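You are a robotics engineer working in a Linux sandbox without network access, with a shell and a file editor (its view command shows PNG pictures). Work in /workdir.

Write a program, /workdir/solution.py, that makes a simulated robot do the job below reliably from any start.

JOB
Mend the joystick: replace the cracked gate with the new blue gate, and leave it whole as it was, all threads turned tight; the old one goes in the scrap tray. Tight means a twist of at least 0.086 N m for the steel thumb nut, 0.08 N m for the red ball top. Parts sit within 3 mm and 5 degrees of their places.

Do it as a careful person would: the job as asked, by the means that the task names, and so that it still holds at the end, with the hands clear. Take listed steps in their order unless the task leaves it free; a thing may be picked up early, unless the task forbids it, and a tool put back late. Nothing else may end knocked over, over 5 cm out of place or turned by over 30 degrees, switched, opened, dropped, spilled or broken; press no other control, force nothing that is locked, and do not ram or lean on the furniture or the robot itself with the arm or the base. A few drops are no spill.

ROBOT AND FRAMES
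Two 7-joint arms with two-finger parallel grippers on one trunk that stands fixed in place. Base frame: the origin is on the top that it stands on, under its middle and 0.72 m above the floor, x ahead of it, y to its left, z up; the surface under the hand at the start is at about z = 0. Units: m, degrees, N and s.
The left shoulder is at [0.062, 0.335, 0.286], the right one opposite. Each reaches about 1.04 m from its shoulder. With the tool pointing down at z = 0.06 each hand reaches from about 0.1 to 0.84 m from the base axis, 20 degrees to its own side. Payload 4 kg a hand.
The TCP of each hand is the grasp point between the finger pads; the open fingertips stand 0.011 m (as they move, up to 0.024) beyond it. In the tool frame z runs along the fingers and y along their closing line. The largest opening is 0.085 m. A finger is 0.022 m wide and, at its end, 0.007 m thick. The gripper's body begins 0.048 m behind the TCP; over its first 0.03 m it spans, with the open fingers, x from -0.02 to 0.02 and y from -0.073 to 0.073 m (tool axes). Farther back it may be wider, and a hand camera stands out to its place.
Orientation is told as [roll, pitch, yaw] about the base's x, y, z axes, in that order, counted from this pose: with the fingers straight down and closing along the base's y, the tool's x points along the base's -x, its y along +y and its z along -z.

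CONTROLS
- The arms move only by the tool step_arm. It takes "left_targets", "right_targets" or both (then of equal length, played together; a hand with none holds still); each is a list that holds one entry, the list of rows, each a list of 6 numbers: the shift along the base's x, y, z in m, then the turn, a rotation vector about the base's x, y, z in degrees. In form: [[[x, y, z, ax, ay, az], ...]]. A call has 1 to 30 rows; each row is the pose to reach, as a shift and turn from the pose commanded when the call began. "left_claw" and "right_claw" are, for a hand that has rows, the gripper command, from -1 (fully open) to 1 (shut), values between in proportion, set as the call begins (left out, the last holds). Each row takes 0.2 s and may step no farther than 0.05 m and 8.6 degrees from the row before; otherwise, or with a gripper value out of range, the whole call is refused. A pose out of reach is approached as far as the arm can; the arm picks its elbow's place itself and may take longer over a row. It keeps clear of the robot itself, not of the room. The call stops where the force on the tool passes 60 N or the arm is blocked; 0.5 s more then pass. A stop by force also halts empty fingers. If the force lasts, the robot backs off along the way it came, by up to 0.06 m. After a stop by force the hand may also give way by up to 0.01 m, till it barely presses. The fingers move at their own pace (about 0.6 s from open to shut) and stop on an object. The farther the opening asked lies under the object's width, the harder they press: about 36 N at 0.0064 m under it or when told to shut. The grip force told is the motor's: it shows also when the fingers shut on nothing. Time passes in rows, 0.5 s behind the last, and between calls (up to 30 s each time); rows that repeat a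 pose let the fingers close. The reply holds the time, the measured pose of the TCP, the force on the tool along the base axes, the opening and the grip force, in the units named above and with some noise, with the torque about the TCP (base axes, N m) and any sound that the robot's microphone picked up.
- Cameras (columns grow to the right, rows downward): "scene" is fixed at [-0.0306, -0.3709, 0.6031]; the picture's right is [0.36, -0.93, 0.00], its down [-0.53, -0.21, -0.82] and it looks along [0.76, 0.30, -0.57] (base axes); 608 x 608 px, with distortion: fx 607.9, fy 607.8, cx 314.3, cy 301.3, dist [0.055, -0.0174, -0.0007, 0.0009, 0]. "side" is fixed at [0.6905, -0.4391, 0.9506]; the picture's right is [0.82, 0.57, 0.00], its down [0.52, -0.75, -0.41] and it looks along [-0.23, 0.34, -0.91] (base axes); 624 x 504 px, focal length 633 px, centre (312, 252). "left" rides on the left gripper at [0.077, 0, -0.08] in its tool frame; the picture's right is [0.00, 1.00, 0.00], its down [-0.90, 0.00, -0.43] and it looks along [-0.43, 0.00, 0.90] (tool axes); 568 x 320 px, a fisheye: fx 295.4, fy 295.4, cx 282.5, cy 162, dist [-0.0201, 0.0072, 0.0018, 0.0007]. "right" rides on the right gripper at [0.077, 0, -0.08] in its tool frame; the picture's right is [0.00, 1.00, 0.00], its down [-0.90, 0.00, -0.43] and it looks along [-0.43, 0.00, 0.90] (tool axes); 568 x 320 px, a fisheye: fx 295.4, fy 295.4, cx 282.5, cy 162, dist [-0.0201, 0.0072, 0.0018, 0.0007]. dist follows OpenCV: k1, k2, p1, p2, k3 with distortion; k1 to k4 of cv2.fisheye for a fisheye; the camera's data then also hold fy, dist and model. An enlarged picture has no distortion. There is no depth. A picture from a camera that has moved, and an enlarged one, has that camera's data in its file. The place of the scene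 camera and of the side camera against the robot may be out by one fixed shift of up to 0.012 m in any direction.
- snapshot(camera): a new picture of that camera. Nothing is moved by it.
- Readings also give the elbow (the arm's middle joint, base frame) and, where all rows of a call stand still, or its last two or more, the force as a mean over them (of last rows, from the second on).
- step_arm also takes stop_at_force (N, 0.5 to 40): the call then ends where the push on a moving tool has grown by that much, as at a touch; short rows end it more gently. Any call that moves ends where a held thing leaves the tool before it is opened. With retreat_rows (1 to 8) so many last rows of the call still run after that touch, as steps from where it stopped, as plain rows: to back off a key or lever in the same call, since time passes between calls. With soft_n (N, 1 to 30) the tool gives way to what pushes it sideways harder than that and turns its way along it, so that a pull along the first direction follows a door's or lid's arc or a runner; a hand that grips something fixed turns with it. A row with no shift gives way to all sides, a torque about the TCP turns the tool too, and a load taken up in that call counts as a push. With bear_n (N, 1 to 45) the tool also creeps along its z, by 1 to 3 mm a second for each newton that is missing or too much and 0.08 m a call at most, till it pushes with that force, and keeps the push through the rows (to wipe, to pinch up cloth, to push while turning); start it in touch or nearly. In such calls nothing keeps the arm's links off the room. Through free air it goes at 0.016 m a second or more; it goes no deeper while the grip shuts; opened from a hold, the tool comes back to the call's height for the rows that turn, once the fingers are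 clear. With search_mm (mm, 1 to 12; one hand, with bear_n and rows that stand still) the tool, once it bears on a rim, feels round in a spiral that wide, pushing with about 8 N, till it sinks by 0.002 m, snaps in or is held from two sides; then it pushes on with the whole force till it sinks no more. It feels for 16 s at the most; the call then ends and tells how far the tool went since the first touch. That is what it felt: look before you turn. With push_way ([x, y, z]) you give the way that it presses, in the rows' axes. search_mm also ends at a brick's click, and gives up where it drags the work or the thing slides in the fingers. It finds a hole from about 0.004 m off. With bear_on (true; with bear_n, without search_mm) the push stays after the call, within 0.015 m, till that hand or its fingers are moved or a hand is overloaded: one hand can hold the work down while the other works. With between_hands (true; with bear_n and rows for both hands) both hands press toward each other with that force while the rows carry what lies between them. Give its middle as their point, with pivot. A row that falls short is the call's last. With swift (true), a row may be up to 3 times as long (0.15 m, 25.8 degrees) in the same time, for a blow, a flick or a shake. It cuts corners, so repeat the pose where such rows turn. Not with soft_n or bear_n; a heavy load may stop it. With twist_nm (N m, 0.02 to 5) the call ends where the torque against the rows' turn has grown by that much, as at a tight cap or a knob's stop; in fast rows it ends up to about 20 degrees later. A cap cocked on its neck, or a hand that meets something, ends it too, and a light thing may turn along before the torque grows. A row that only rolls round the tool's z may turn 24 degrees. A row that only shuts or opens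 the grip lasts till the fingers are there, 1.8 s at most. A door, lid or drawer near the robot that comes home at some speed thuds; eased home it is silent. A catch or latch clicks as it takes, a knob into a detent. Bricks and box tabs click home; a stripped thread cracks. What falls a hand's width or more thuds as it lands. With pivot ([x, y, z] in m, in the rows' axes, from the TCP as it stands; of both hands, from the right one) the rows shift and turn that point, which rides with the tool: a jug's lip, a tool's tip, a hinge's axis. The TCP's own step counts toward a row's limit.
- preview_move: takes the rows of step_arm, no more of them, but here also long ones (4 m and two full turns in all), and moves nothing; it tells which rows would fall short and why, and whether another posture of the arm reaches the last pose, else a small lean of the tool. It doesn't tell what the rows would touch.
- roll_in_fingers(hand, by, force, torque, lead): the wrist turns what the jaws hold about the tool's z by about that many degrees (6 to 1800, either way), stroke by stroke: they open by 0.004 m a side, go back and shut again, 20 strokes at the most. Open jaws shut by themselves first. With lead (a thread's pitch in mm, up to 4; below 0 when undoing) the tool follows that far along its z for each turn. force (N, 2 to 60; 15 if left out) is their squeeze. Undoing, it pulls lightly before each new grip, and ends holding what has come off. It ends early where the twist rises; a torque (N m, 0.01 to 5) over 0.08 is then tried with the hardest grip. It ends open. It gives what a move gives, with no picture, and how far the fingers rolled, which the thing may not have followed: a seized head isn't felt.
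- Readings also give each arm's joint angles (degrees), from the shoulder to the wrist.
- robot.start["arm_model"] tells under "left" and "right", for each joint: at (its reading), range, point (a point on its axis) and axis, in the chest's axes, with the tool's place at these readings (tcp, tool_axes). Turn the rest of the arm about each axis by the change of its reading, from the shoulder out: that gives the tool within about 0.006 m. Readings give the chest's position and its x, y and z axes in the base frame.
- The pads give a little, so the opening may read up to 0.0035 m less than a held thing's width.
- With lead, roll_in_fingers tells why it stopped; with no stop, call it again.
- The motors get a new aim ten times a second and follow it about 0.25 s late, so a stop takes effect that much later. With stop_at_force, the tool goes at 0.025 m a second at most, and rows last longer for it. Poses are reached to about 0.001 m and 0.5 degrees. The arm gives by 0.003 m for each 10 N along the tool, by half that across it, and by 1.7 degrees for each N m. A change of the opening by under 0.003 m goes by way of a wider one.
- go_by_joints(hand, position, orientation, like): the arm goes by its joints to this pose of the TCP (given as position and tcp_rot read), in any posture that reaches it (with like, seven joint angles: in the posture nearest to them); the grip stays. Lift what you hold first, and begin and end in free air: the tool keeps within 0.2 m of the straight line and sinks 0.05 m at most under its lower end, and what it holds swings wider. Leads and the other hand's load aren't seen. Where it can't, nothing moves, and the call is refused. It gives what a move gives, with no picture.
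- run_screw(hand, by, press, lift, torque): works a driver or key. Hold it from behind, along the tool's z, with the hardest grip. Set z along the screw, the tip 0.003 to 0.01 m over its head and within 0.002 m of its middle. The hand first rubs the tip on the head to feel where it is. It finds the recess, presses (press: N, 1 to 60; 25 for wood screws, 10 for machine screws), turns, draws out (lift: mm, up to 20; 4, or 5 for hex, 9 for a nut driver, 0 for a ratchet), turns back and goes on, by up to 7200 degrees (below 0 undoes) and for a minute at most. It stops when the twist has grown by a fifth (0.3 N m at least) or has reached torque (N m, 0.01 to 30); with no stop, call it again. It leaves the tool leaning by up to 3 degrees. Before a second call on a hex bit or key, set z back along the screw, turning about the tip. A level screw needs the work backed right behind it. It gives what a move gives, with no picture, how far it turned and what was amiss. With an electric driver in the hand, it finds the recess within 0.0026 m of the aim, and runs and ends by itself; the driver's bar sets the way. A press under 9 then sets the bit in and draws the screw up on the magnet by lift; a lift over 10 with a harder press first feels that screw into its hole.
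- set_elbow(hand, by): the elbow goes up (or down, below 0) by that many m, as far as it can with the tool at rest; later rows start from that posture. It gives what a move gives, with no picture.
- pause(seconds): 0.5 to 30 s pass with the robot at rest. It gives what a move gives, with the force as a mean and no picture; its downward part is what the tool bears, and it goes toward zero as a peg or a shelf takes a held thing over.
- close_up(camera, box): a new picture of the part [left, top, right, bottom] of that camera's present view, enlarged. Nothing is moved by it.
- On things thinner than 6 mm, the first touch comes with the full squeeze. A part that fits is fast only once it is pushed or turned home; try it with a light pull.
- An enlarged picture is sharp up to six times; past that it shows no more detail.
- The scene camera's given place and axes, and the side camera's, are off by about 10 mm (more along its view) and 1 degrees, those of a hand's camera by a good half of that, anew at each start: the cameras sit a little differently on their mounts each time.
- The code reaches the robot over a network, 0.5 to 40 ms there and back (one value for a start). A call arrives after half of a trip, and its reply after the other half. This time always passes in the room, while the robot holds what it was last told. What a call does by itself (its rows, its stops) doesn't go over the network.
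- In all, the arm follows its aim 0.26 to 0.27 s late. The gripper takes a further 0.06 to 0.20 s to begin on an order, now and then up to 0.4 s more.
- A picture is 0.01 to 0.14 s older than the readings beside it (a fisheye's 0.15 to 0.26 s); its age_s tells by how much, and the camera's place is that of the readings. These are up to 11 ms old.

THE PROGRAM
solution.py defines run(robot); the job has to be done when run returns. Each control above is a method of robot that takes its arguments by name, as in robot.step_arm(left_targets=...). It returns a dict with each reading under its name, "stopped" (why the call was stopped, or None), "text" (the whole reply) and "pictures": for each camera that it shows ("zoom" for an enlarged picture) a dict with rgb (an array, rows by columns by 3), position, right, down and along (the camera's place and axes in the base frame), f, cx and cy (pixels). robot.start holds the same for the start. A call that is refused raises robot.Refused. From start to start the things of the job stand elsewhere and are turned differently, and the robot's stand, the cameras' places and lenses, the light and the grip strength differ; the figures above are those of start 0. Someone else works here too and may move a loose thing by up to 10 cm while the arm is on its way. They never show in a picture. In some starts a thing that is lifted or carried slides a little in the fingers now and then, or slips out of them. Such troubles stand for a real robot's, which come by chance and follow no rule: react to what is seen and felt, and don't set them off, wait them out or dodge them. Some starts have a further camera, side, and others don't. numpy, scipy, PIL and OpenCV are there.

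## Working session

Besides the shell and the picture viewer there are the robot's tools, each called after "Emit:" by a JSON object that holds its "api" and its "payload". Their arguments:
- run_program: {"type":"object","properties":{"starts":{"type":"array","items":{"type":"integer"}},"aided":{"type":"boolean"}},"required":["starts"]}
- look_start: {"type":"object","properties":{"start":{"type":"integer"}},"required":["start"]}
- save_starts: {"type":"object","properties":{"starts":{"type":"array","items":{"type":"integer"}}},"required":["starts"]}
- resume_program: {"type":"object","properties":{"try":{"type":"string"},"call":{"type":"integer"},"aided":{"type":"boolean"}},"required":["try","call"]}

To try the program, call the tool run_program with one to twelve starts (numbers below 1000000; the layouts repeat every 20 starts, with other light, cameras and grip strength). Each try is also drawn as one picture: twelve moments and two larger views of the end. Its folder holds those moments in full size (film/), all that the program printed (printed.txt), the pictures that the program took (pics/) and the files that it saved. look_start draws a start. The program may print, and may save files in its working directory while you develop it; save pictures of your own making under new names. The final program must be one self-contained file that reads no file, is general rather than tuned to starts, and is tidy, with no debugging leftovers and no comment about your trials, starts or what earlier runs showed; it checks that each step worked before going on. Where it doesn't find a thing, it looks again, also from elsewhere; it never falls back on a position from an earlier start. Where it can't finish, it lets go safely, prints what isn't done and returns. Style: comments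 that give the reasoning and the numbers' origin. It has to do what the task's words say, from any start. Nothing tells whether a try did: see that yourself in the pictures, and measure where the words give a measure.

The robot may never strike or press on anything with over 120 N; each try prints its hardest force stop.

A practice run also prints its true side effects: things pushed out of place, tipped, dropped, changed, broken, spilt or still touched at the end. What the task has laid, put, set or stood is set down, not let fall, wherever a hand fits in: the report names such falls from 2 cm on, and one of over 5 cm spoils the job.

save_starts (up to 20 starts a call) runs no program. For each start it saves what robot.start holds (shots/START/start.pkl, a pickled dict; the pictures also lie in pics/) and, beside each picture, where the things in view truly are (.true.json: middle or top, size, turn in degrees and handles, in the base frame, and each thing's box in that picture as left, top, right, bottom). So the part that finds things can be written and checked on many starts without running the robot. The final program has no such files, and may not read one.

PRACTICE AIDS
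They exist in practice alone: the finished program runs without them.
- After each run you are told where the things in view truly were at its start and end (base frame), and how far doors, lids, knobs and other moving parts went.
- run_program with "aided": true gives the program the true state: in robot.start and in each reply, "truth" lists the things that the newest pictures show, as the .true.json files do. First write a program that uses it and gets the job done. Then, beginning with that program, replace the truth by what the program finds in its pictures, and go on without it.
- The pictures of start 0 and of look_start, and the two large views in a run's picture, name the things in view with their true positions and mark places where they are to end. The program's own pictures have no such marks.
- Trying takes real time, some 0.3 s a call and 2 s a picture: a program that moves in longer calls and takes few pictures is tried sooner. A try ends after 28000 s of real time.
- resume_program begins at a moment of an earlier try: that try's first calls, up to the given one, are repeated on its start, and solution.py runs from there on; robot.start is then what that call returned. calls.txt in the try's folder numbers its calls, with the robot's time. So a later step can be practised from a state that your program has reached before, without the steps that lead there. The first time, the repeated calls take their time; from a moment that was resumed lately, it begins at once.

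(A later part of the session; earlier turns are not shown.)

Emit:
{"api": "run_program", "payload": {"starts": [34,21,32,43], "aided": true}}

```text
start 34: the program ran to its end; ended at 36 s after 30 calls; force stops 0; side effects: none; picture: runs/011_start34/film.png
truly, at the start (base frame, m): joystick case middle [0.667, -0.212, 0.05], turned 0.0 degrees; blue gate middle [0.845, -0.107, 0.02], turned 4.0 degrees; clear gate cover middle [0.599, -0.212, 0.05], turned 0.0 degrees; white dust sleeve middle [0.599, -0.212, 0.067], turned 0.0 degrees; steel thumb nut middle [0.6, -0.252, 0.059], turned 0.0 degrees; steel thumb nut middle [0.599, -0.172, 0.059], turned 0.0 degrees; red ball top middle [0.599, -0.212, 0.099], turned 0.0 degrees; cracked gate middle [0.599, -0.212, 0.042], turned 0.0 degrees; scrap top [0.664, -0.009, 0.01], turned 118.0 degrees; leaflet middle [0.669, 0.181, 0.133], turned 0.0 degrees; scrap tray middle [0.664, -0.008, 0.018], turned 118.0 degrees; joystick repair board middle [0.634, -0.181, 0.008], turned 4.0 degrees; orange t-shirt middle [0.181, 0.008, 0.028]
truly, at the end (base frame, m): joystick case middle [0.667, -0.212, 0.05], turned 0.0 degrees; blue gate middle [0.845, -0.107, 0.02], turned 4.0 degrees; clear gate cover middle [0.599, -0.212, 0.05], turned 0.0 degrees; white dust sleeve middle [0.599, -0.212, 0.067], turned 0.0 degrees; steel thumb nut middle [0.6, -0.252, 0.059], turned 0.0 degrees; steel thumb nut middle [0.599, -0.172, 0.059], turned 0.0 degrees; red ball top middle [0.599, -0.212, 0.099], turned 0.0 degrees; cracked gate middle [0.599, -0.212, 0.042], turned 0.0 degrees; scrap top [0.664, -0.009, 0.01], turned 118.0 degrees; joystick repair board middle [0.634, -0.181, 0.008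], turned 4.0 degrees; scrap tray middle [0.664, -0.008, 0.018], turned 118.0 degrees; leaflet middle [0.669, 0.181, 0.133], turned 0.0 degrees

start 21: the program ran to its end; ended at 35 s after 30 calls; force stops 0; side effects: none; picture: runs/011_start21/film.png
truly, at the start (base frame, m): joystick case middle [0.643, -0.163, 0.05], turned 13.0 degrees; blue gate middle [0.833, -0.11, 0.02], turned 6.0 degrees; clear gate cover middle [0.577, -0.179, 0.05], turned 13.0 degrees; white dust sleeve middle [0.577, -0.179, 0.067], turned 13.0 degrees; steel thumb nut middle [0.586, -0.218, 0.059], turned 13.0 degrees; steel thumb nut middle [0.568, -0.14, 0.059], turned 13.0 degrees; red ball top middle [0.577, -0.179, 0.099], turned 13.0 degrees; cracked gate middle [0.577, -0.179, 0.042], turned 13.0 degrees; scrap top [0.397, -0.173, 0.011], turned 6.0 degrees; leaflet middle [0.721, 0.129, 0.133], turned -3.0 degrees; scrap tray middle [0.397, -0.173, 0.02], turned 6.0 degrees; joystick repair board middle [0.625, -0.19, 0.008], turned 6.0 degrees; orange t-shirt middle [0.181, 0.008, 0.028]
truly, at the end (base frame, m): joystick case middle [0.643, -0.163, 0.05], turned 13.0 degrees; blue gate middle [0.833, -0.11, 0.02], turned 6.0 degrees; clear gate cover middle [0.577, -0.179, 0.05], turned 13.0 degrees; white dust sleeve middle [0.577, -0.179, 0.067], turned 13.0 degrees; steel thumb nut middle [0.586, -0.218, 0.059], turned 13.0 degrees; steel thumb nut middle [0.568, -0.14, 0.059], turned 13.0 degrees; red ball top middle [0.577, -0.179, 0.099], turned 13.0 degrees; cracked gate middle [0.577, -0.179, 0.042], turned 13.0 degrees; scrap top [0.397, -0.173, 0.011], turned 6.0 degrees; joystick repair board middle [0.625, -0.19, 0.008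], turned 6.0 degrees; scrap tray middle [0.397, -0.173, 0.02], turned 6.0 degrees; leaflet middle [0.721, 0.129, 0.133], turned -3.0 degrees

start 32: the program ran to its end; ended at 39 s after 30 calls; force stops 0; side effects: none; picture: runs/011_start32/film.png
truly, at the start (base frame, m): joystick case middle [0.66, -0.167, 0.05], turned 28.0 degrees; blue gate middle [0.847, -0.063, 0.02], turned 10.0 degrees; clear gate cover middle [0.6, -0.199, 0.05], turned 28.0 degrees; white dust sleeve middle [0.6, -0.199, 0.067], turned 28.0 degrees; steel thumb nut middle [0.619, -0.234, 0.059], turned 28.0 degrees; steel thumb nut middle [0.582, -0.163, 0.059], turned 28.0 degrees; red ball top middle [0.6, -0.199, 0.099], turned 28.0 degrees; cracked gate middle [0.6, -0.199, 0.042], turned 28.0 degrees; scrap top [0.417, -0.159, 0.011], turned 10.0 degrees; leaflet middle [0.656, 0.185, 0.133], turned 0.0 degrees; scrap tray middle [0.417, -0.159, 0.02], turned 10.0 degrees; joystick repair board middle [0.646, -0.159, 0.008], turned 10.0 degrees; orange t-shirt middle [0.181, 0.008, 0.028]
truly, at the end (base frame, m): joystick case middle [0.66, -0.167, 0.05], turned 28.0 degrees; blue gate middle [0.847, -0.063, 0.02], turned 10.0 degrees; clear gate cover middle [0.6, -0.199, 0.05], turned 28.0 degrees; white dust sleeve middle [0.6, -0.199, 0.067], turned 28.0 degrees; steel thumb nut middle [0.619, -0.234, 0.059], turned 28.0 degrees; steel thumb nut middle [0.582, -0.163, 0.059], turned 28.0 degrees; red ball top middle [0.6, -0.199, 0.099], turned 28.0 degrees; cracked gate middle [0.6, -0.199, 0.042], turned 28.0 degrees; scrap top [0.417, -0.159, 0.011], turned 10.0 degrees; joystick repair board middle [0.646, -0.159, 0.008], turned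 10.0 degrees; scrap tray middle [0.417, -0.159, 0.02], turned 10.0 degrees; leaflet middle [0.656, 0.185, 0.133], turned 0.0 degrees

start 43: the program ran to its end; ended at 41 s after 30 calls; force stops 0; side effects: none; picture: runs/011_start43/film.png
truly, at the start (base frame, m): joystick case middle [0.629, -0.241, 0.05], turned 5.0 degrees; blue gate middle [0.846, -0.145, 0.02], turned 0.0 degrees; clear gate cover middle [0.561, -0.247, 0.05], turned 5.0 degrees; white dust sleeve middle [0.561, -0.247, 0.067], turned 5.0 degrees; steel thumb nut middle [0.565, -0.287, 0.059], turned 5.0 degrees; steel thumb nut middle [0.557, -0.207, 0.059], turned 5.0 degrees; red ball top middle [0.561, -0.247, 0.099], turned 5.0 degrees; cracked gate middle [0.561, -0.247, 0.042], turned 5.0 degrees; scrap top [0.406, -0.167, 0.011], turned 0.0 degrees; leaflet middle [0.525, 0.145, 0.133], turned 3.0 degrees; scrap tray middle [0.406, -0.167, 0.02], turned 0.0 degrees; orange t-shirt middle [0.181, 0.008, 0.028]
truly, at the end (base frame, m): joystick case middle [0.629, -0.241, 0.05], turned 5.0 degrees; blue gate middle [0.846, -0.145, 0.02], turned 0.0 degrees; clear gate cover middle [0.561, -0.247, 0.05], turned 5.0 degrees; white dust sleeve middle [0.561, -0.247, 0.067], turned 5.0 degrees; steel thumb nut middle [0.565, -0.287, 0.059], turned 5.0 degrees; steel thumb nut middle [0.557, -0.207, 0.059], turned 5.0 degrees; red ball top middle [0.561, -0.247, 0.099], turned 5.0 degrees; cracked gate middle [0.561, -0.247, 0.042], turned 5.0 degrees; scrap top [0.406, -0.167, 0.011], turned 0.0 degrees; joystick repair board middle [0.631, -0.206, 0.008], turned 0.0 degrees; scrap tray middle [0.406, -0.167, 0.02], turned 0.0 degrees; leaflet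 middle [0.525, 0.145, 0.133], turned 3.0 degrees
```

```bash
cd /workdir; grep "t=" runs/011_start34/log.txt | cut -c1-150 | tail -9; sed -i -e 's/^sts=(21,27,30,32,34,38)/sts=(21,32,34,43)/' -e "s|^views=.*|views={st:[View(load(f[:-4])) for f in sorted(glob.glob(f'runs/011_start{st}/p*_[{kind}].png'))] for st in sts}|" dev/t1.py; python3 dev/t1.py s | tail -7;  python3 dev/t1.py z | tail -7
```

```text
  t=19.9 12x[23.0, 27.0, 40.0]/90   -> [691.5, -211.5, 190.3] [-0.1, 0.1, -180.0] F=[-0.8, 0.7, -0.7] Tz=0.01 o=85.2 g=0.1 j7=-5.0 
  t=21.0   wait -> [691.6, -211.2, 191.1] [-0.2, 0.2, -179.9] F=[-0.1, -0.31, 0.33] Tz=0.0 o=85.2 g=0.0 j7=-4.9 
  t=24.1 12x[-23.0, 37.0, -40.0]/90   -> [668.5, -174.7, 150.2] [-0.3, 0.0, 90.0] F=[-0.3, -0.3, -0.4] Tz=0.0 o=85.2 g=0.1 j7=-89.5 
  t=25.1   wait -> [668.6, -175.0, 150.0] [-0.3, 0.0, 90.1] F=[0.13, -0.27, -0.03] Tz=0.0 o=85.2 g=0.0 j7=-89.4 
  t=27.1 6x[-35.4, 5.3, -11.5]/28   -> [633.1, -171.0, 138.7] [-0.1, 20.0, 110.1] F=[-0.5, -0.3, -0.4] Tz=-0.01 o=85.2 g=0.0 j7=-83.4 
  t=28.1   wait -> [633.0, -170.5, 138.3] [-0.1, 20.0, 110.1] F=[0.18, 0.15, -0.14] Tz=-0.02 o=85.2 g=0.1 j7=-83.4 
  t=31.4 13x[2.7, -13.7, 12.1]/82   -> [635.6, -182.7, 151.6] [-0.3, 2.5, -169.7] F=[-0.2, 0.6, -0.5] Tz=-0.02 o=85.2 g=0.1 j7=0.4 
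  t=34.6 13x[2.7, -13.7, 12.1]/82   -> [638.8, -195.9, 163.2] [-0.2, -14.8, -89.9] F=[-0.1, 0.6, -0.4] Tz=0.02 o=85.2 g=0.2 j7=64.4 
  t=35.6   wait -> [638.7, -195.8, 163.7] [-0.2, -14.7, -89.9] F=[0.01, -0.41, 0.06] Tz=0.01 o=85.2 g=0.0 j7=64.4 
3 205 rms [(23, 0.21), (24, 0.18), (24, 0.2), (24, 0.17), (24, 0.17), (24, 0.17), (23, 0.25), (20, 0.2), (19, 0.29)]
[[88.07, 26.03, 56.13], [126.99, 35.07, 56.13], [166.16, 35.09, 56.13], [88.06, -13.98, 56.13], [127.04, -4.95, 56.13], [166.01, -4.91, 56.13], [0.0, 0.0, 98.78], [0.0, 40.0, 64.98], [0.0, -40.0, 64.98]]
dr [np.float64(-0.34), np.float64(-0.09), np.float64(-0.33), np.float64(-0.13), np.float64(-0.1), np.float64(-0.07), np.float64(-0.34), np.float64(-0.07), np.float64(-0.14)]
21 [ 576.74 -179.23] 13.25 [0.577, -0.179, 0.099] [  2.09   0.99 -14.28] [ 0.15 -0.27  0.09]
32 [ 600.04 -199.03] 27.44 [0.6, -0.199, 0.099] [ 7.23  2.26 -0.45] [0.   0.03 0.62]
34 [ 598.88 -212.36] 0.32 [0.599, -0.212, 0.099] [-1.35 -3.23 19.71] [ 0.05 -0.11  0.4 ]
43 [ 561.12 -247.22] 5.28 [0.561, -0.247, 0.099] [-2.34 -4.69  6.35] [-0.35 -0.58 -0.21]
3 103 rms [(11, 0.15), (22, 0.18), (9, 0.16), (24, 0.2), (22, 0.17), (13, 0.12), (2, 0.01)]
[[89.17, 26.07, 55.94], [128.14, 35.15, 55.94], [167.36, 35.31, 55.94], [89.3, -13.96, 55.94], [128.29, -4.87, 55.94], [167.28, -4.76, 55.94], [0.0, 0.0, 97.66], [0.0, 40.0, 65.0], [0.0, -40.0, 65.0]]
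dr [np.float64(-0.35), np.float64(-0.03), np.float64(-0.35), np.float64(-0.1), np.float64(-0.09), np.float64(-0.04), np.float64(0.04), np.float64(nan), np.float64(nan)]
21 [ 575.5  -178.99] 12.91 [0.577, -0.179, 0.099] [  2.34   1.36 -14.64] [ 0.3  -0.44  0.3 ]
32 [ 598.95 -199.53] 27.39 [0.6, -0.199, 0.099] [ 7.11  2.3  -0.43] [ 0.09 -0.03  0.6 ]
34 [ 597.63 -212.45] 0.4 [0.599, -0.212, 0.099] [-1.16 -3.44 19.38] [ 0.05 -0.21  0.25]
43 [ 559.84 -247.51] 5.36 [0.561, -0.247, 0.099] [-2.46 -4.66  6.4 ] [-0.29 -0.6  -0.37]
numpy/_core/fromnumeric.py:3860: RuntimeWarning: Mean of empty slice.
  return _methods._mean(a, axis=axis, dtype=dtype,
numpy/_core/_methods.py:144: RuntimeWarning: invalid value encountered in scalar divide
  ret = ret.dtype.type(ret / rcount)
```

```bash
cd /workdir && ls && ls dev runs && cat dev/head.py dev/dbg.py dev/arm.py
```

```text
dev
mont.py
pics
runs
shots
solution.py
start0
truth.py
dev:
arm.py
dbg.py
e1.py
head.py
t1.py
v0.py
x0.py

runs:
002_start16
003_start0
004_start0
005_start0
006_start0
007_start0
008_start1
008_start16
008_start2
009_start0
010_start21
010_start27
010_start30
010_start32
010_start34
010_start38
011_start21
011_start32
011_start34
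011_start43
import numpy as np, cv2
from scipy.spatial.transform import Rotation as Rot
FULL_OPENING=0.0853; SHOULDER=np.array([0.06,-0.33,0.286])
def wrap(a,period=360.0): return (a+period/2)%period-period/2
def unit(v): return v/max(np.linalg.norm(v),1e-12)
import pickle as _pickle, time as _time
_log=open('log.txt','w'); _n=[0]
def log(*a): _log.write(' '.join(map(str,a))+'\n'); _log.flush()
def _extra(r):
    return ' | '.join(l for l in r['text'].split('\n') if not l.startswith(('t:','left_','right_','chest','right joints allow','left joints allow'))).replace('(right hand): the force on the tool changed by as much as was asked','FORCE').replace("; the commanded pose now lies on the row's line, as far along as the tool got",'')
_truth={}
def trace(a,rows,width,options):
    r=a.reply; h=a.side
    o={k:v for k,v in options.items() if 'claw' not in k} if isinstance(options,dict) else options
    m='' if rows is None else f"{len(rows)}x{np.round(rows[-1,:3]*1000,1).tolist()}{'/%.0f'%np.linalg.norm(rows[-1,3:]) if rows[-1,3:].any() else ''}"
    log(f"  t={r['t']:.1f} {m} {'' if width is None else 'w%.1f'%(width*1000)} {o or ''} -> {np.round(a.position*1000,1).tolist()} {r[h+'_tcp_rot']} F={r.get(h+'_mean force',r[h+'_force'])} Tz={r[h+'_ft_torque'][2]} o={r[h+'_opening']*1000:.1f} g={r[h+'_finger_force']} j7={a.wrist_angle}",_extra(r))
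    seen={}
    for t in r.get('truth',[]):
        if 'centre' not in t or 'shirt' in t['name']: continue
        k=t['name']; seen[k]=seen.get(k,0)+1; k+=str(seen[k]); v=(t['centre'],t.get('yaw'),t.get('tilt'))
        if _truth.get(k)!=v: log('        true',k,*v); _truth[k]=v
def keep(name,pic,arm,reply=None):
    _n[0]+=1; n='p%03d_%s'%(_n[0],name)
    p=dict(pic); cv2.imwrite(n+'.png',p.pop('rgb')[...,::-1])
    p.update(tcp=arm.position,rot=arm.read('tcp_rot'),truth=(reply or arm.reply).get('truth'),opening=arm.opening)
    _pickle.dump(p,open(n+'.pkl','wb')); log('  pic',n)
# --------------------------------------------------------------------------- the arm

def attitude(yaw, lean=0.0):
    """Turn from the fingers-down pose; a positive lean raises the camera's side of the hand."""
    return Rot.from_euler("yz", [lean, yaw], degrees=True)


def tool_axes(rot):
    return rot.as_matrix() @ np.diag([-1.0, 1.0, -1.0])


def tip_length(width):
    """How far the fingertips stand beyond the TCP: 11 mm when open, 24 mm when shut.

    In between they swing on links of 57.5 mm that start 37 mm out of line."""
    return 0.011 + np.sqrt(0.0575 ** 2 - (0.037 - (FULL_OPENING - width) / 2) ** 2) - 0.044


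class Arm:
    """Absolute moves for one arm. Rows count from the commanded pose, so that is tracked here.

    The yaw is kept unwrapped, because joint 7 has ends and the short way round may be barred."""

    def __init__(self, robot, side):
        self.robot, self.side = robot, side
        self.reply = robot.start
        self.yaw, self.lean = self.read("tcp_rot")[2], 0.0
        self.adopt_measured()

    def read(self, name):
        return np.array(self.reply[f"{self.side}_{name}"], float)

    @property
    def position(self):
        return self.read("position")

    @property
    def rot(self):
        return Rot.from_euler("xyz", self.read("tcp_rot"), degrees=True)

    @property
    def opening(self):
        return float(self.read("opening"))

    @property
    def wrist_angle(self):
        return self.read("joint angles")[6]

    @property
    def force(self):
        return self.read("mean force" if f"{self.side}_mean force" in self.reply else "force")

    def adopt_measured(self):
        self.aim, self.aim_rot = self.position, self.rot
        self.yaw += wrap(self.read("tcp_rot")[2] - self.yaw)

    def play(self, rows, width=None, **options):
        """One step_arm call; True if it ran to its last row."""
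        rows = np.array(rows, float)
        if width is not None:
            options[f"{self.side}_claw"] = float(np.clip(1 - 2 * width / FULL_OPENING, -1, 1))
        self.reply = self.robot.step_arm(**{f"{self.side}_targets": [rows.tolist()]}, **options)
        trace(self, rows, width, options)  #DEV
        whole = not self.reply["stopped"] and "out of reach" not in self.reply["text"]
        if whole and "bear_n" not in options:
            self.aim = self.aim + rows[-1, :3]
            self.aim_rot = Rot.from_rotvec(rows[-1, 3:], degrees=True) * self.aim_rot
        elif "on the row's line" in self.reply["text"] and not rows[:, 3:].any():
            way = unit(rows[-1, :3])
            self.aim = self.aim + way * (way @ (self.position - self.aim))
        else:
            self.adopt_measured()
        return whole

    def move(self, to, yaw=None, lean=None, width=None, step=0.04, rest=0, **options):
        """Straight to a pose. Without yaw and lean the hand keeps its attitude."""
        to = np.array(to, float)
        turning = yaw is not None or lean is not None
        begin, end = np.array([self.yaw, self.lean]), np.array([self.yaw, self.lean])
        end[:] = self.yaw if yaw is None else yaw, self.lean if lean is None else lean
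        # 7.5 degrees a row leaves room under the limit of 8.6 for righting a small tilt.
        count = int(max(1, np.ceil(np.linalg.norm(to - self.aim) / step),
                        np.ceil(np.abs(end - begin).sum() / 7.5)))
        origin, offset = self.aim, attitude(*begin).inv() * self.aim_rot
        count = max(count, int(np.ceil(np.degrees(offset.magnitude()) / 1.0)) if turning else 1)
        shares = np.arange(1, count + 1) / count
        for part in np.array_split(shares, np.ceil(count / 22)):
            rows = []
            for s in part:
                rot = attitude(*(begin + s * (end - begin))) * offset ** (1 - s)
                turn = (rot * self.aim_rot.inv()).as_rotvec(degrees=True) if turning else np.zeros(3)
                rows.append([*(origin + s * (to - origin) - self.aim), *turn])
            self.yaw, self.lean = begin + part[-1] * (end - begin)
            if not self.play(rows + rows[-1:] * rest, width, **options):
                if turning:
                    self.lean = self.read("tcp_rot")[1]
                return False
        return True

    def roll(self, degrees, **options):
        """Turn about the fingers' axis, clockwise from above if positive; returns the angle made."""
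        count = int(np.ceil(abs(degrees) / options.pop("pace", 23.0)))
        axis, before = tool_axes(self.aim_rot)[:, 2], self.wrist_angle
        yaw = self.yaw
        self.yaw -= degrees
        if not self.play([[0, 0, 0, *(axis * degrees * (i + 1) / count)] for i in range(count)],
                         **options):
            # Joint 7 tells roughly how far the hand got, the tool's yaw then exactly.
            rough = yaw + self.wrist_angle - before
            self.yaw = rough + wrap(self.read("tcp_rot")[2] - rough)
        return yaw - self.yaw

    def fingers(self, width):
        self.play([np.zeros(6)], width)

    def wait(self, seconds=0.5):
        self.reply = self.robot.pause(seconds=seconds)

    def by_joints(self, position, yaw, lean):
        """To a pose in the elbow-up posture, with joint 7 where the unwrapped yaw puts it."""
        bearing = np.degrees(np.arctan2(*(position[:2] - SHOULDER[:2])[::-1]))
        self.reply = self.robot.go_by_joints(
            hand=self.side, position=[float(v) for v in position],
            orientation=attitude(yaw, lean).as_euler("xyz", degrees=True).tolist(),
            like=[bearing, 35.0, 0.0, 65.0, 0.0, 80.0, float(np.clip(180 + yaw - bearing, -170, 170))])
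        trace(self, None, None, "joints")  #DEV
        self.yaw, self.lean = yaw, lean
        self.adopt_measured()
```

```bash
cd /workdir && cat dev/e1.py dev/v0.py dev/t1.py truth.py mont.py
```

```text
def campose(cam,yaw,lean=0): return np.array(cam)-tool_axes(attitude(yaw,lean))@[0.077,0,-0.08],yaw,lean
def run(robot):
    L=Arm(robot,'left')
    L.move([*L.aim[:2],0.40]); L.move([0.36,0.30,0.42])
    h=Arm(robot,'right')
    h.by_joints(*campose([0.62,-0.14,0.48],-90,20))
    h.wait(); r=robot.snapshot(camera='right'); keep('o',r['pictures']['right'],h,r)
    b=[t for t in r['truth'] if t['name']=='red ball top'][0]; yaw=b['yaw']
    def C(x,y,z): return np.r_[b['centre'][:2],0]+Rot.from_euler('z',yaw,degrees=True).apply([x,y,z])
    for i,(c,a,t) in enumerate([(C(0.06,0.06,0.35),-90,0),(C(0.07,0.05,0.23),-90,0),(C(0.17,0.0,0.27),-180,0),(C(0.07,-0.04,0.23),-270,0),(C(0.05,0.0,0.24),-250,20),(C(0.04,0.11,0.22),-90,-15)]):
        h.move(*campose(c,yaw+a,t)); h.wait(); trace(h,None,None,'wait')
        r=robot.snapshot(camera='right'); keep('s',r['pictures']['right'],h,r)
        r=robot.close_up(camera='right',box=[124,0,444,320]); keep('z',r['pictures']['zoom'],h,r)
import numpy as np, cv2, pickle, glob
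from scipy.spatial.transform import Rotation as Rot
from scipy.optimize import least_squares
from scipy.ndimage import map_coordinates, gaussian_filter1d
def load(f):
    p=pickle.load(open(f+'.pkl','rb')); p['rgb']=cv2.imread(f+'.png')[...,::-1].copy(); return p
class View:
    def __init__(s,pic,mount=np.zeros(6)):
        s.pic=pic; s.rgb=pic['rgb'].astype(np.float32); s.fit_mount(mount)
        s.f=np.array([pic['f'],pic.get('fy',pic['f'])]); s.c=np.array([pic['cx'],pic['cy']])
        s.k=pic['dist'] if pic.get('model')=='fisheye' else None
    def fit_mount(s,m):
        A=np.column_stack([s.pic[k] for k in ('right','down','along')]); u,_,vt=np.linalg.svd(A); A=u@vt
        s.eye=s.pic['position']+A@m[:3]; s.axes=A@Rot.from_rotvec(m[3:]).as_matrix()
    def project(s,P):
        q=(np.asarray(P)-s.eye)@s.axes
        if s.k is None: return q[...,:2]/q[...,2:]*s.f+s.c
        r=np.hypot(q[...,0],q[...,1])+1e-12; t=np.arctan2(r,q[...,2])
        return q[...,:2]*(t*np.polyval([*s.k[::-1],1],t*t)/r)[...,None]*s.f+s.c
    def top(s,c,yaw,half,z,res):
        xs=np.arange(-half[0],half[0],res); ys=np.arange(half[1],-half[1],-res)
        X,Y=np.meshgrid(xs,ys); a=np.radians(yaw)
        P=np.stack([c[0]+X*np.cos(a)-Y*np.sin(a),c[1]+X*np.sin(a)+Y*np.cos(a),np.full_like(X,z)],-1)
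        uv=s.project(P).astype(np.float32)
        return cv2.remap(s.rgb,uv[...,0],uv[...,1],cv2.INTER_LINEAR)
def TT(p,n): return [t for t in p['truth'] if t['name']==n]
exec(open('dev/v0.py').read())
import sys
BUT=np.array([[0.092,0.027],[0.132,0.036],[0.172,0.036],[0.092,-0.014],[0.132,-0.005],[0.172,-0.005]])
ANG=np.linspace(0,2*np.pi,48,endpoint=False); UNIT=np.c_[np.cos(ANG),np.sin(ANG),0*ANG]
def outline(v,P,r,sphere):
    if not sphere: return v.project(P+r*UNIT)
    d=P-v.eye; L=np.linalg.norm(d); d/=L; a=np.cross(d,v.axes[:,0]); a/=np.linalg.norm(a); b=np.cross(d,a)
    return v.project(P-d*r*r/L+r*np.sqrt(1-(r/L)**2)*(UNIT[:,:1]*a+UNIT[:,1:2]*b))
def ring(v,img,P,r,reaches,sphere=False):
    uv=outline(v,P,r,sphere); c=v.project(P)
    t=np.roll(uv,-1,0)-np.roll(uv,1,0); n=np.c_[t[:,1],-t[:,0]]; n/=np.linalg.norm(n,axis=1)[:,None]; n*=np.sign(((uv-c)*n).sum(1))[:,None]
    A=np.c_[n,np.ones(len(n))]; x=np.zeros(3)
    H,W=img.shape
    if uv.min()<3 or uv[:,0].max()>W-4 or uv[:,1].max()>H-4: return None
    for reach in reaches:
        s=np.arange(-reach-3,reach+3.01,0.25); q=(uv+x[:2]+n*x[2])[:,None]+n[:,None]*s[:,None]
        g=-gaussian_filter1d(map_coordinates(img,[q[...,1],q[...,0]],order=1,mode='nearest'),3,order=1,axis=1)[:,11:-11]
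        i=np.clip(g.argmax(1),1,g.shape[1]-2); k=np.arange(len(i)); a,b,c2=g[k,i-1],g[k,i],g[k,i+1]
        off=s[11:-11][i]+0.125*np.clip((a-c2)/np.minimum(a-2*b+c2,-1e-9),-2,2)
        w=np.ones(len(n))
        for it in range(8):
            d=np.linalg.lstsq(A*w[:,None],off*w,rcond=None)[0]; e=off-A@d; sg=max(0.15,1.5*np.median(abs(e))); w=1/np.sqrt(1+(e/sg)**2)
        x+=d
    return c+x[:2],x[2],np.mean(abs(e)<0.6)
def place(pose,q):
    a=pose[2]; return np.array([pose[0]+q[0]*np.cos(a)-q[1]*np.sin(a),pose[1]+q[0]*np.sin(a)+q[1]*np.cos(a),q[2]])
model=np.array([[*b,0.053] for b in BUT]+[[0,0,0.0975],[0,0.04,0.065],[0,-0.04,0.065]])
RAD=[0.013]*6+[0.0175,0.0028,0.0028]
sts=(21,32,34,43); kind=sys.argv[1]
views={st:[View(load(f[:-4])) for f in sorted(glob.glob(f'runs/011_start{st}/p*_[{kind}].png'))] for st in sts}
poses={};mount={}
for st in sts:
    b=TT(views[st][0].pic,'red ball top')[0]; poses[st]=np.r_[b['centre'][:2],np.radians(b['yaw'])]; mount[st]=np.zeros(6)
from scipy.ndimage import gaussian_filter
for rnd in range(4):
    obs=[]
    for st in sts:
        for v in views[st]:
            v.fit_mount(mount[st]); im=v.rgb; mx=im.max(2); red=im[...,0]-im[...,1:].max(2); sc=v.f[0]/295
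            if rnd==0:
                ims=v.top(poses[st][:2],np.degrees(poses[st][2]),(0.25,0.1),0.053,0.001).max(2)
                tm=np.zeros((200,500),np.float32)
                for b in BUT: cv2.circle(tm,(int(250+b[0]*1000),int(100-b[1]*1000)),13,1,-1)
                r=cv2.matchTemplate(ims[20:160,290:480],tm[44:134,322:442],cv2.TM_CCOEFF_NORMED); iy,ix=np.unravel_index(r.argmax(),r.shape); sh=np.array([ix-32,-(iy-24),0])/1000
            else: sh=0
            for j,q in enumerate(model):
                if rnd==0 and j>5 or rnd==1 and j>6: continue
                img=mx if j<6 else red if j==6 else -mx
                m=ring(v,img,place(poses[st],q+sh),RAD[j],[(7*sc,4,2),(5*sc,2),(2*sc,1.5),(2,1.5)][rnd],j==6)
                if m and m[2]>0.8: obs.append((st,v,j,m[0],m[1]*np.linalg.norm(place(poses[st],q)-v.eye)/v.f[0]))
    def unpack(x):
        M=model.copy(); M[:6,:2]=x[:12].reshape(6,2); M[:6,2]=x[12]; M[6,2]=x[13]; M[7:,2]=x[14]
        return M,{st:x[15+9*i:18+9*i] for i,st in enumerate(sts)},{st:x[18+9*i:24+9*i] for i,st in enumerate(sts)}
    def res(x):
        M,P,Mt=unpack(x)
        for st in sts:
            for v in views[st]: v.fit_mount(Mt[st])
        r=[(v.project(place(P[st],M[j]))-uv)/(v.f[0]/295) for st,v,j,uv,_ in obs]
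        pr=[(M-model).ravel()*(3000 if rnd<2 else 1)]
        return np.concatenate(r+pr)
    x0=np.r_[model[:6,:2].ravel(),model[0,2],model[6,2],model[7,2],np.concatenate([np.r_[poses[s],mount[s]] for s in sts])]
    o=least_squares(res,x0,loss='soft_l1',f_scale=0.2,x_scale=0.001,max_nfev=25)
    model,poses,mount=unpack(o.x); r=res(o.x)[:2*len(obs)].reshape(-1,2); J=np.array([o_[2] for o_ in obs])
    print(rnd,len(obs),'rms',[(int((J==j).sum()),round(float(np.sqrt((r[J==j]**2).mean())),2)) for j in range(9) if (J==j).any()])
print(np.round(model*1000,2).tolist()); print('dr',[round(1000*np.mean([o_[4] for o_ in obs if o_[2]==j]),2) for j in range(9)])
for st in sts: print(st,np.round(poses[st][:2]*1000,2),round(np.degrees(poses[st][2]),2),TT(views[st][0].pic,'red ball top')[0]['centre'],np.round(mount[st][:3]*1000,2),np.round(np.degrees(mount[st][3:]),2))
import json,glob,pickle,numpy as np
def truth(s):
    T={}
    for f in glob.glob(f'/workdir/shots/{s}/pics/*.true.json'):
        for t in json.load(open(f))['things']:
            T[t['name']]=t
    return T
if __name__=='__main__':
  for s in range(20):
    T=truth(s)
    g=T['blue gate']; a=np.radians(g['yaw']); R=np.array([[np.cos(a),np.sin(a)],[-np.sin(a),np.cos(a)]])
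    Bc=np.array(g['centre'][:2])-R.T@[0.215,0.06]
    out=f"{s:2d} B{np.round(Bc,3)} {g['yaw']:.0f} |"
    for n in ['joystick case','scrap tray','leaflet']:
        t=T[n]; r=R@(np.array(t['centre'][:2])-Bc)
        out+=f" {n[:5]} ({r[0]:.3f},{r[1]:.3f}) {t['yaw']-g['yaw']:.0f}"
    d=np.array(g['centre'][:2])-[0.06,-0.33]
    st=pickle.load(open(f'shots/{s}/start.pkl','rb'))
    print(out,'D %.3f rad %.0f'%(np.linalg.norm(d),np.degrees(np.arctan2(d[1],d[0]))),'L',np.round(st['left_position'],2),'R',np.round(st['right_position'],2),st['right_joint angles'][2::4], [n for n in T if 'shirt' in n or 'board' in n].__len__())
import cv2,numpy as np,sys,glob
# mont.py out cols size files...
out,cols,size=sys.argv[1],int(sys.argv[2]),int(sys.argv[3])
ims=[]
for f in sys.argv[4:]:
    im=cv2.imread(f); s=size/max(im.shape[:2]); im=cv2.resize(im,None,fx=s,fy=s,interpolation=cv2.INTER_AREA if s<1 else cv2.INTER_CUBIC)
    cv2.putText(im,f.split('/')[-1][:-4],(4,14),0,0.5,(0,255,255),1); ims.append(im)
rows=[]
for i in range(0,len(ims),cols):
    r=ims[i:i+cols]; H=max(x.shape[0] for x in r)
    row=np.zeros((H,size*cols,3),np.uint8)
    for j,x in enumerate(r): row[:x.shape[0],j*size:j*size+x.shape[1]]=x
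    rows.append(row)
cv2.imwrite(out,np.vstack(rows))
```

```bash
cd /workdir && cat dev/x0.py; cat start0/pics/000_scene.true.json 2>/dev/null | head -c 5000; ls shots/0 shots/0/pics
```

```text
import numpy as np, cv2, pickle, time
from scipy.spatial.transform import Rotation as Rot
_log=open('log.txt','w')
def print(*a): _log.write(' '.join(map(str,a))+'\n'); _log.flush()
def save(n,p):
    cv2.imwrite(n+'.png',p['rgb'][...,::-1])
def brief(r,h='right'):
    return f"t={r['t']:.1f} p={r[h+'_position']} r={r[h+'_tcp_rot']} F={r.get(h+'_mean force',r[h+'_force'])} T={r[h+'_ft_torque']} o={r[h+'_opening']} g={r[h+'_finger_force']} "
def extra(r):
    return ' | '.join(l for l in r['text'].split('\n') if not l.startswith(('t:','left_','right_','chest','right joints allow'))).replace('(right hand): the force on the tool changed by as much as was asked','FORCE').replace("; the commanded pose now lies on the row's line, as far along as the tool got",'')
def claw(w): return float(np.clip(1-2*w/0.085,-1,1))
def E(rpy): return Rot.from_euler('xyz',rpy,degrees=True)
class H:
    def __init__(s,robot,h='right'):
        s.r=robot; s.h=h; s.last=robot.start; s.sync(); s.v=True
    def sync(s): s.cp=s.p; s.cR=s.R
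    @property
    def p(s): return np.array(s.last[s.h+'_position'])
    @property
    def R(s): return E(s.last[s.h+'_tcp_rot'])
    def rows(s,rows,w=None,tag='',**k):
        a={s.h+'_targets':[[list(map(float,x)) for x in rows]]}
        if w is not None: a[s.h+'_claw']=claw(w)
        s.last=s.r.step_arm(**a,**k)
        if s.last['stopped'] or 'bear_n' in k or 'soft_n' in k or 'out of reach' in s.last['text']: s.sync()
        else:
            s.cp=s.cp+rows[-1][:3]; s.cR=Rot.from_rotvec(rows[-1][3:],degrees=True)*s.cR
        if s.v: print(tag,brief(s.last,s.h),extra(s.last))
        return s.last
    def go(s,p,rpy=None,w=None,step=0.03,hold=0,**k):
        d=np.array(p)-s.cp
        rv=np.zeros(3) if rpy is None else ((rpy if isinstance(rpy,Rot) else E(rpy))*s.cR.inv()).as_rotvec(degrees=True)
        n=int(max(1,np.ceil(np.linalg.norm(d)/step),np.ceil(np.linalg.norm(rv)/8)))
        n=min(n,30-hold)
        rows=[np.r_[d,rv]*(i+1)/n for i in range(n)]
        rows+= [rows[-1]]*hold
        return s.rows(rows,w,**k)
    def spin(s,deg,dz=0,per=24,**k):
        n=int(np.ceil(abs(deg)/per)); z=s.cR.apply([0,0,-1.0])
        return s.rows([np.r_[0,0,dz*(i+1)/n,z*deg*(i+1)/n] for i in range(n)],tag='spin',**k)
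    def grip(s,w,n=1): return s.rows([np.zeros(6)]*n,w,tag='grip')
    def j7(s): return s.last[s.h+'_joint angles'][6]
def T(r,name):
    return [t for t in r['truth'] if t['name']==name]
def show(r,*names):
    for t in r['truth']:
        if any(n in t['name'] for n in names): print('   TRUE',t['name'],t.get('centre'),t.get('yaw'),t.get('tilt'))
def zoom(robot,n,cam='right',box=(160,120,408,320)):
    r=robot.close_up(camera=cam,box=list(box)); save(n,r['pictures']['zoom']); return r
def roll(h,**k):
    t0=time.time()
    h.last=h.r.roll_in_fingers(hand=h.h,**k); h.sync(); print('ROLL',k,brief(h.last),extra(h.last),'real',round(time.time()-t0,1)); return h.last
def tip(w): return 0.011+np.sqrt(0.0575**2-(0.037-(0.0853-w)/2)**2)-0.044
def lean(az,psi): return Rot.from_euler('z',az,degrees=True)*Rot.from_euler('y',-psi,degrees=True)*Rot.from_euler('z',180,degrees=True)
R0=np.diag([-1.,1,-1])
def lean_tcp(c,az,psi,w,zlow):
    R=lean(az,psi).as_matrix()@R0
    return np.array([c[0],c[1],zlow])-R@[-0.011,0,tip(w)]
def keep(n,r,cam,h):
    p=dict(r['pictures'][cam]); cv2.imwrite(n+'.png',p.pop('rgb')[...,::-1])
    p['tcp']=h.p; p['rot']=h.last['right_tcp_rot']; p['truth']=r.get('truth'); p['opening']=h.last['right_opening']
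    pickle.dump(p,open(n+'.pkl','wb'))
def campose(cam,yaw,tilt=0):
    R=Rot.from_euler('z',yaw,degrees=True)*Rot.from_euler('y',tilt,degrees=True)
    return np.array(cam)-(R.as_matrix()@R0)@[0.077,0,-0.08],R
shots/0:
pics
start.pkl

shots/0/pics:
000_left.json
000_left.png
000_left.true.json
000_right.json
000_right.png
000_right.true.json
000_scene.json
000_scene.png
000_scene.true.json
000_side.json
000_side.png
000_side.true.json
```

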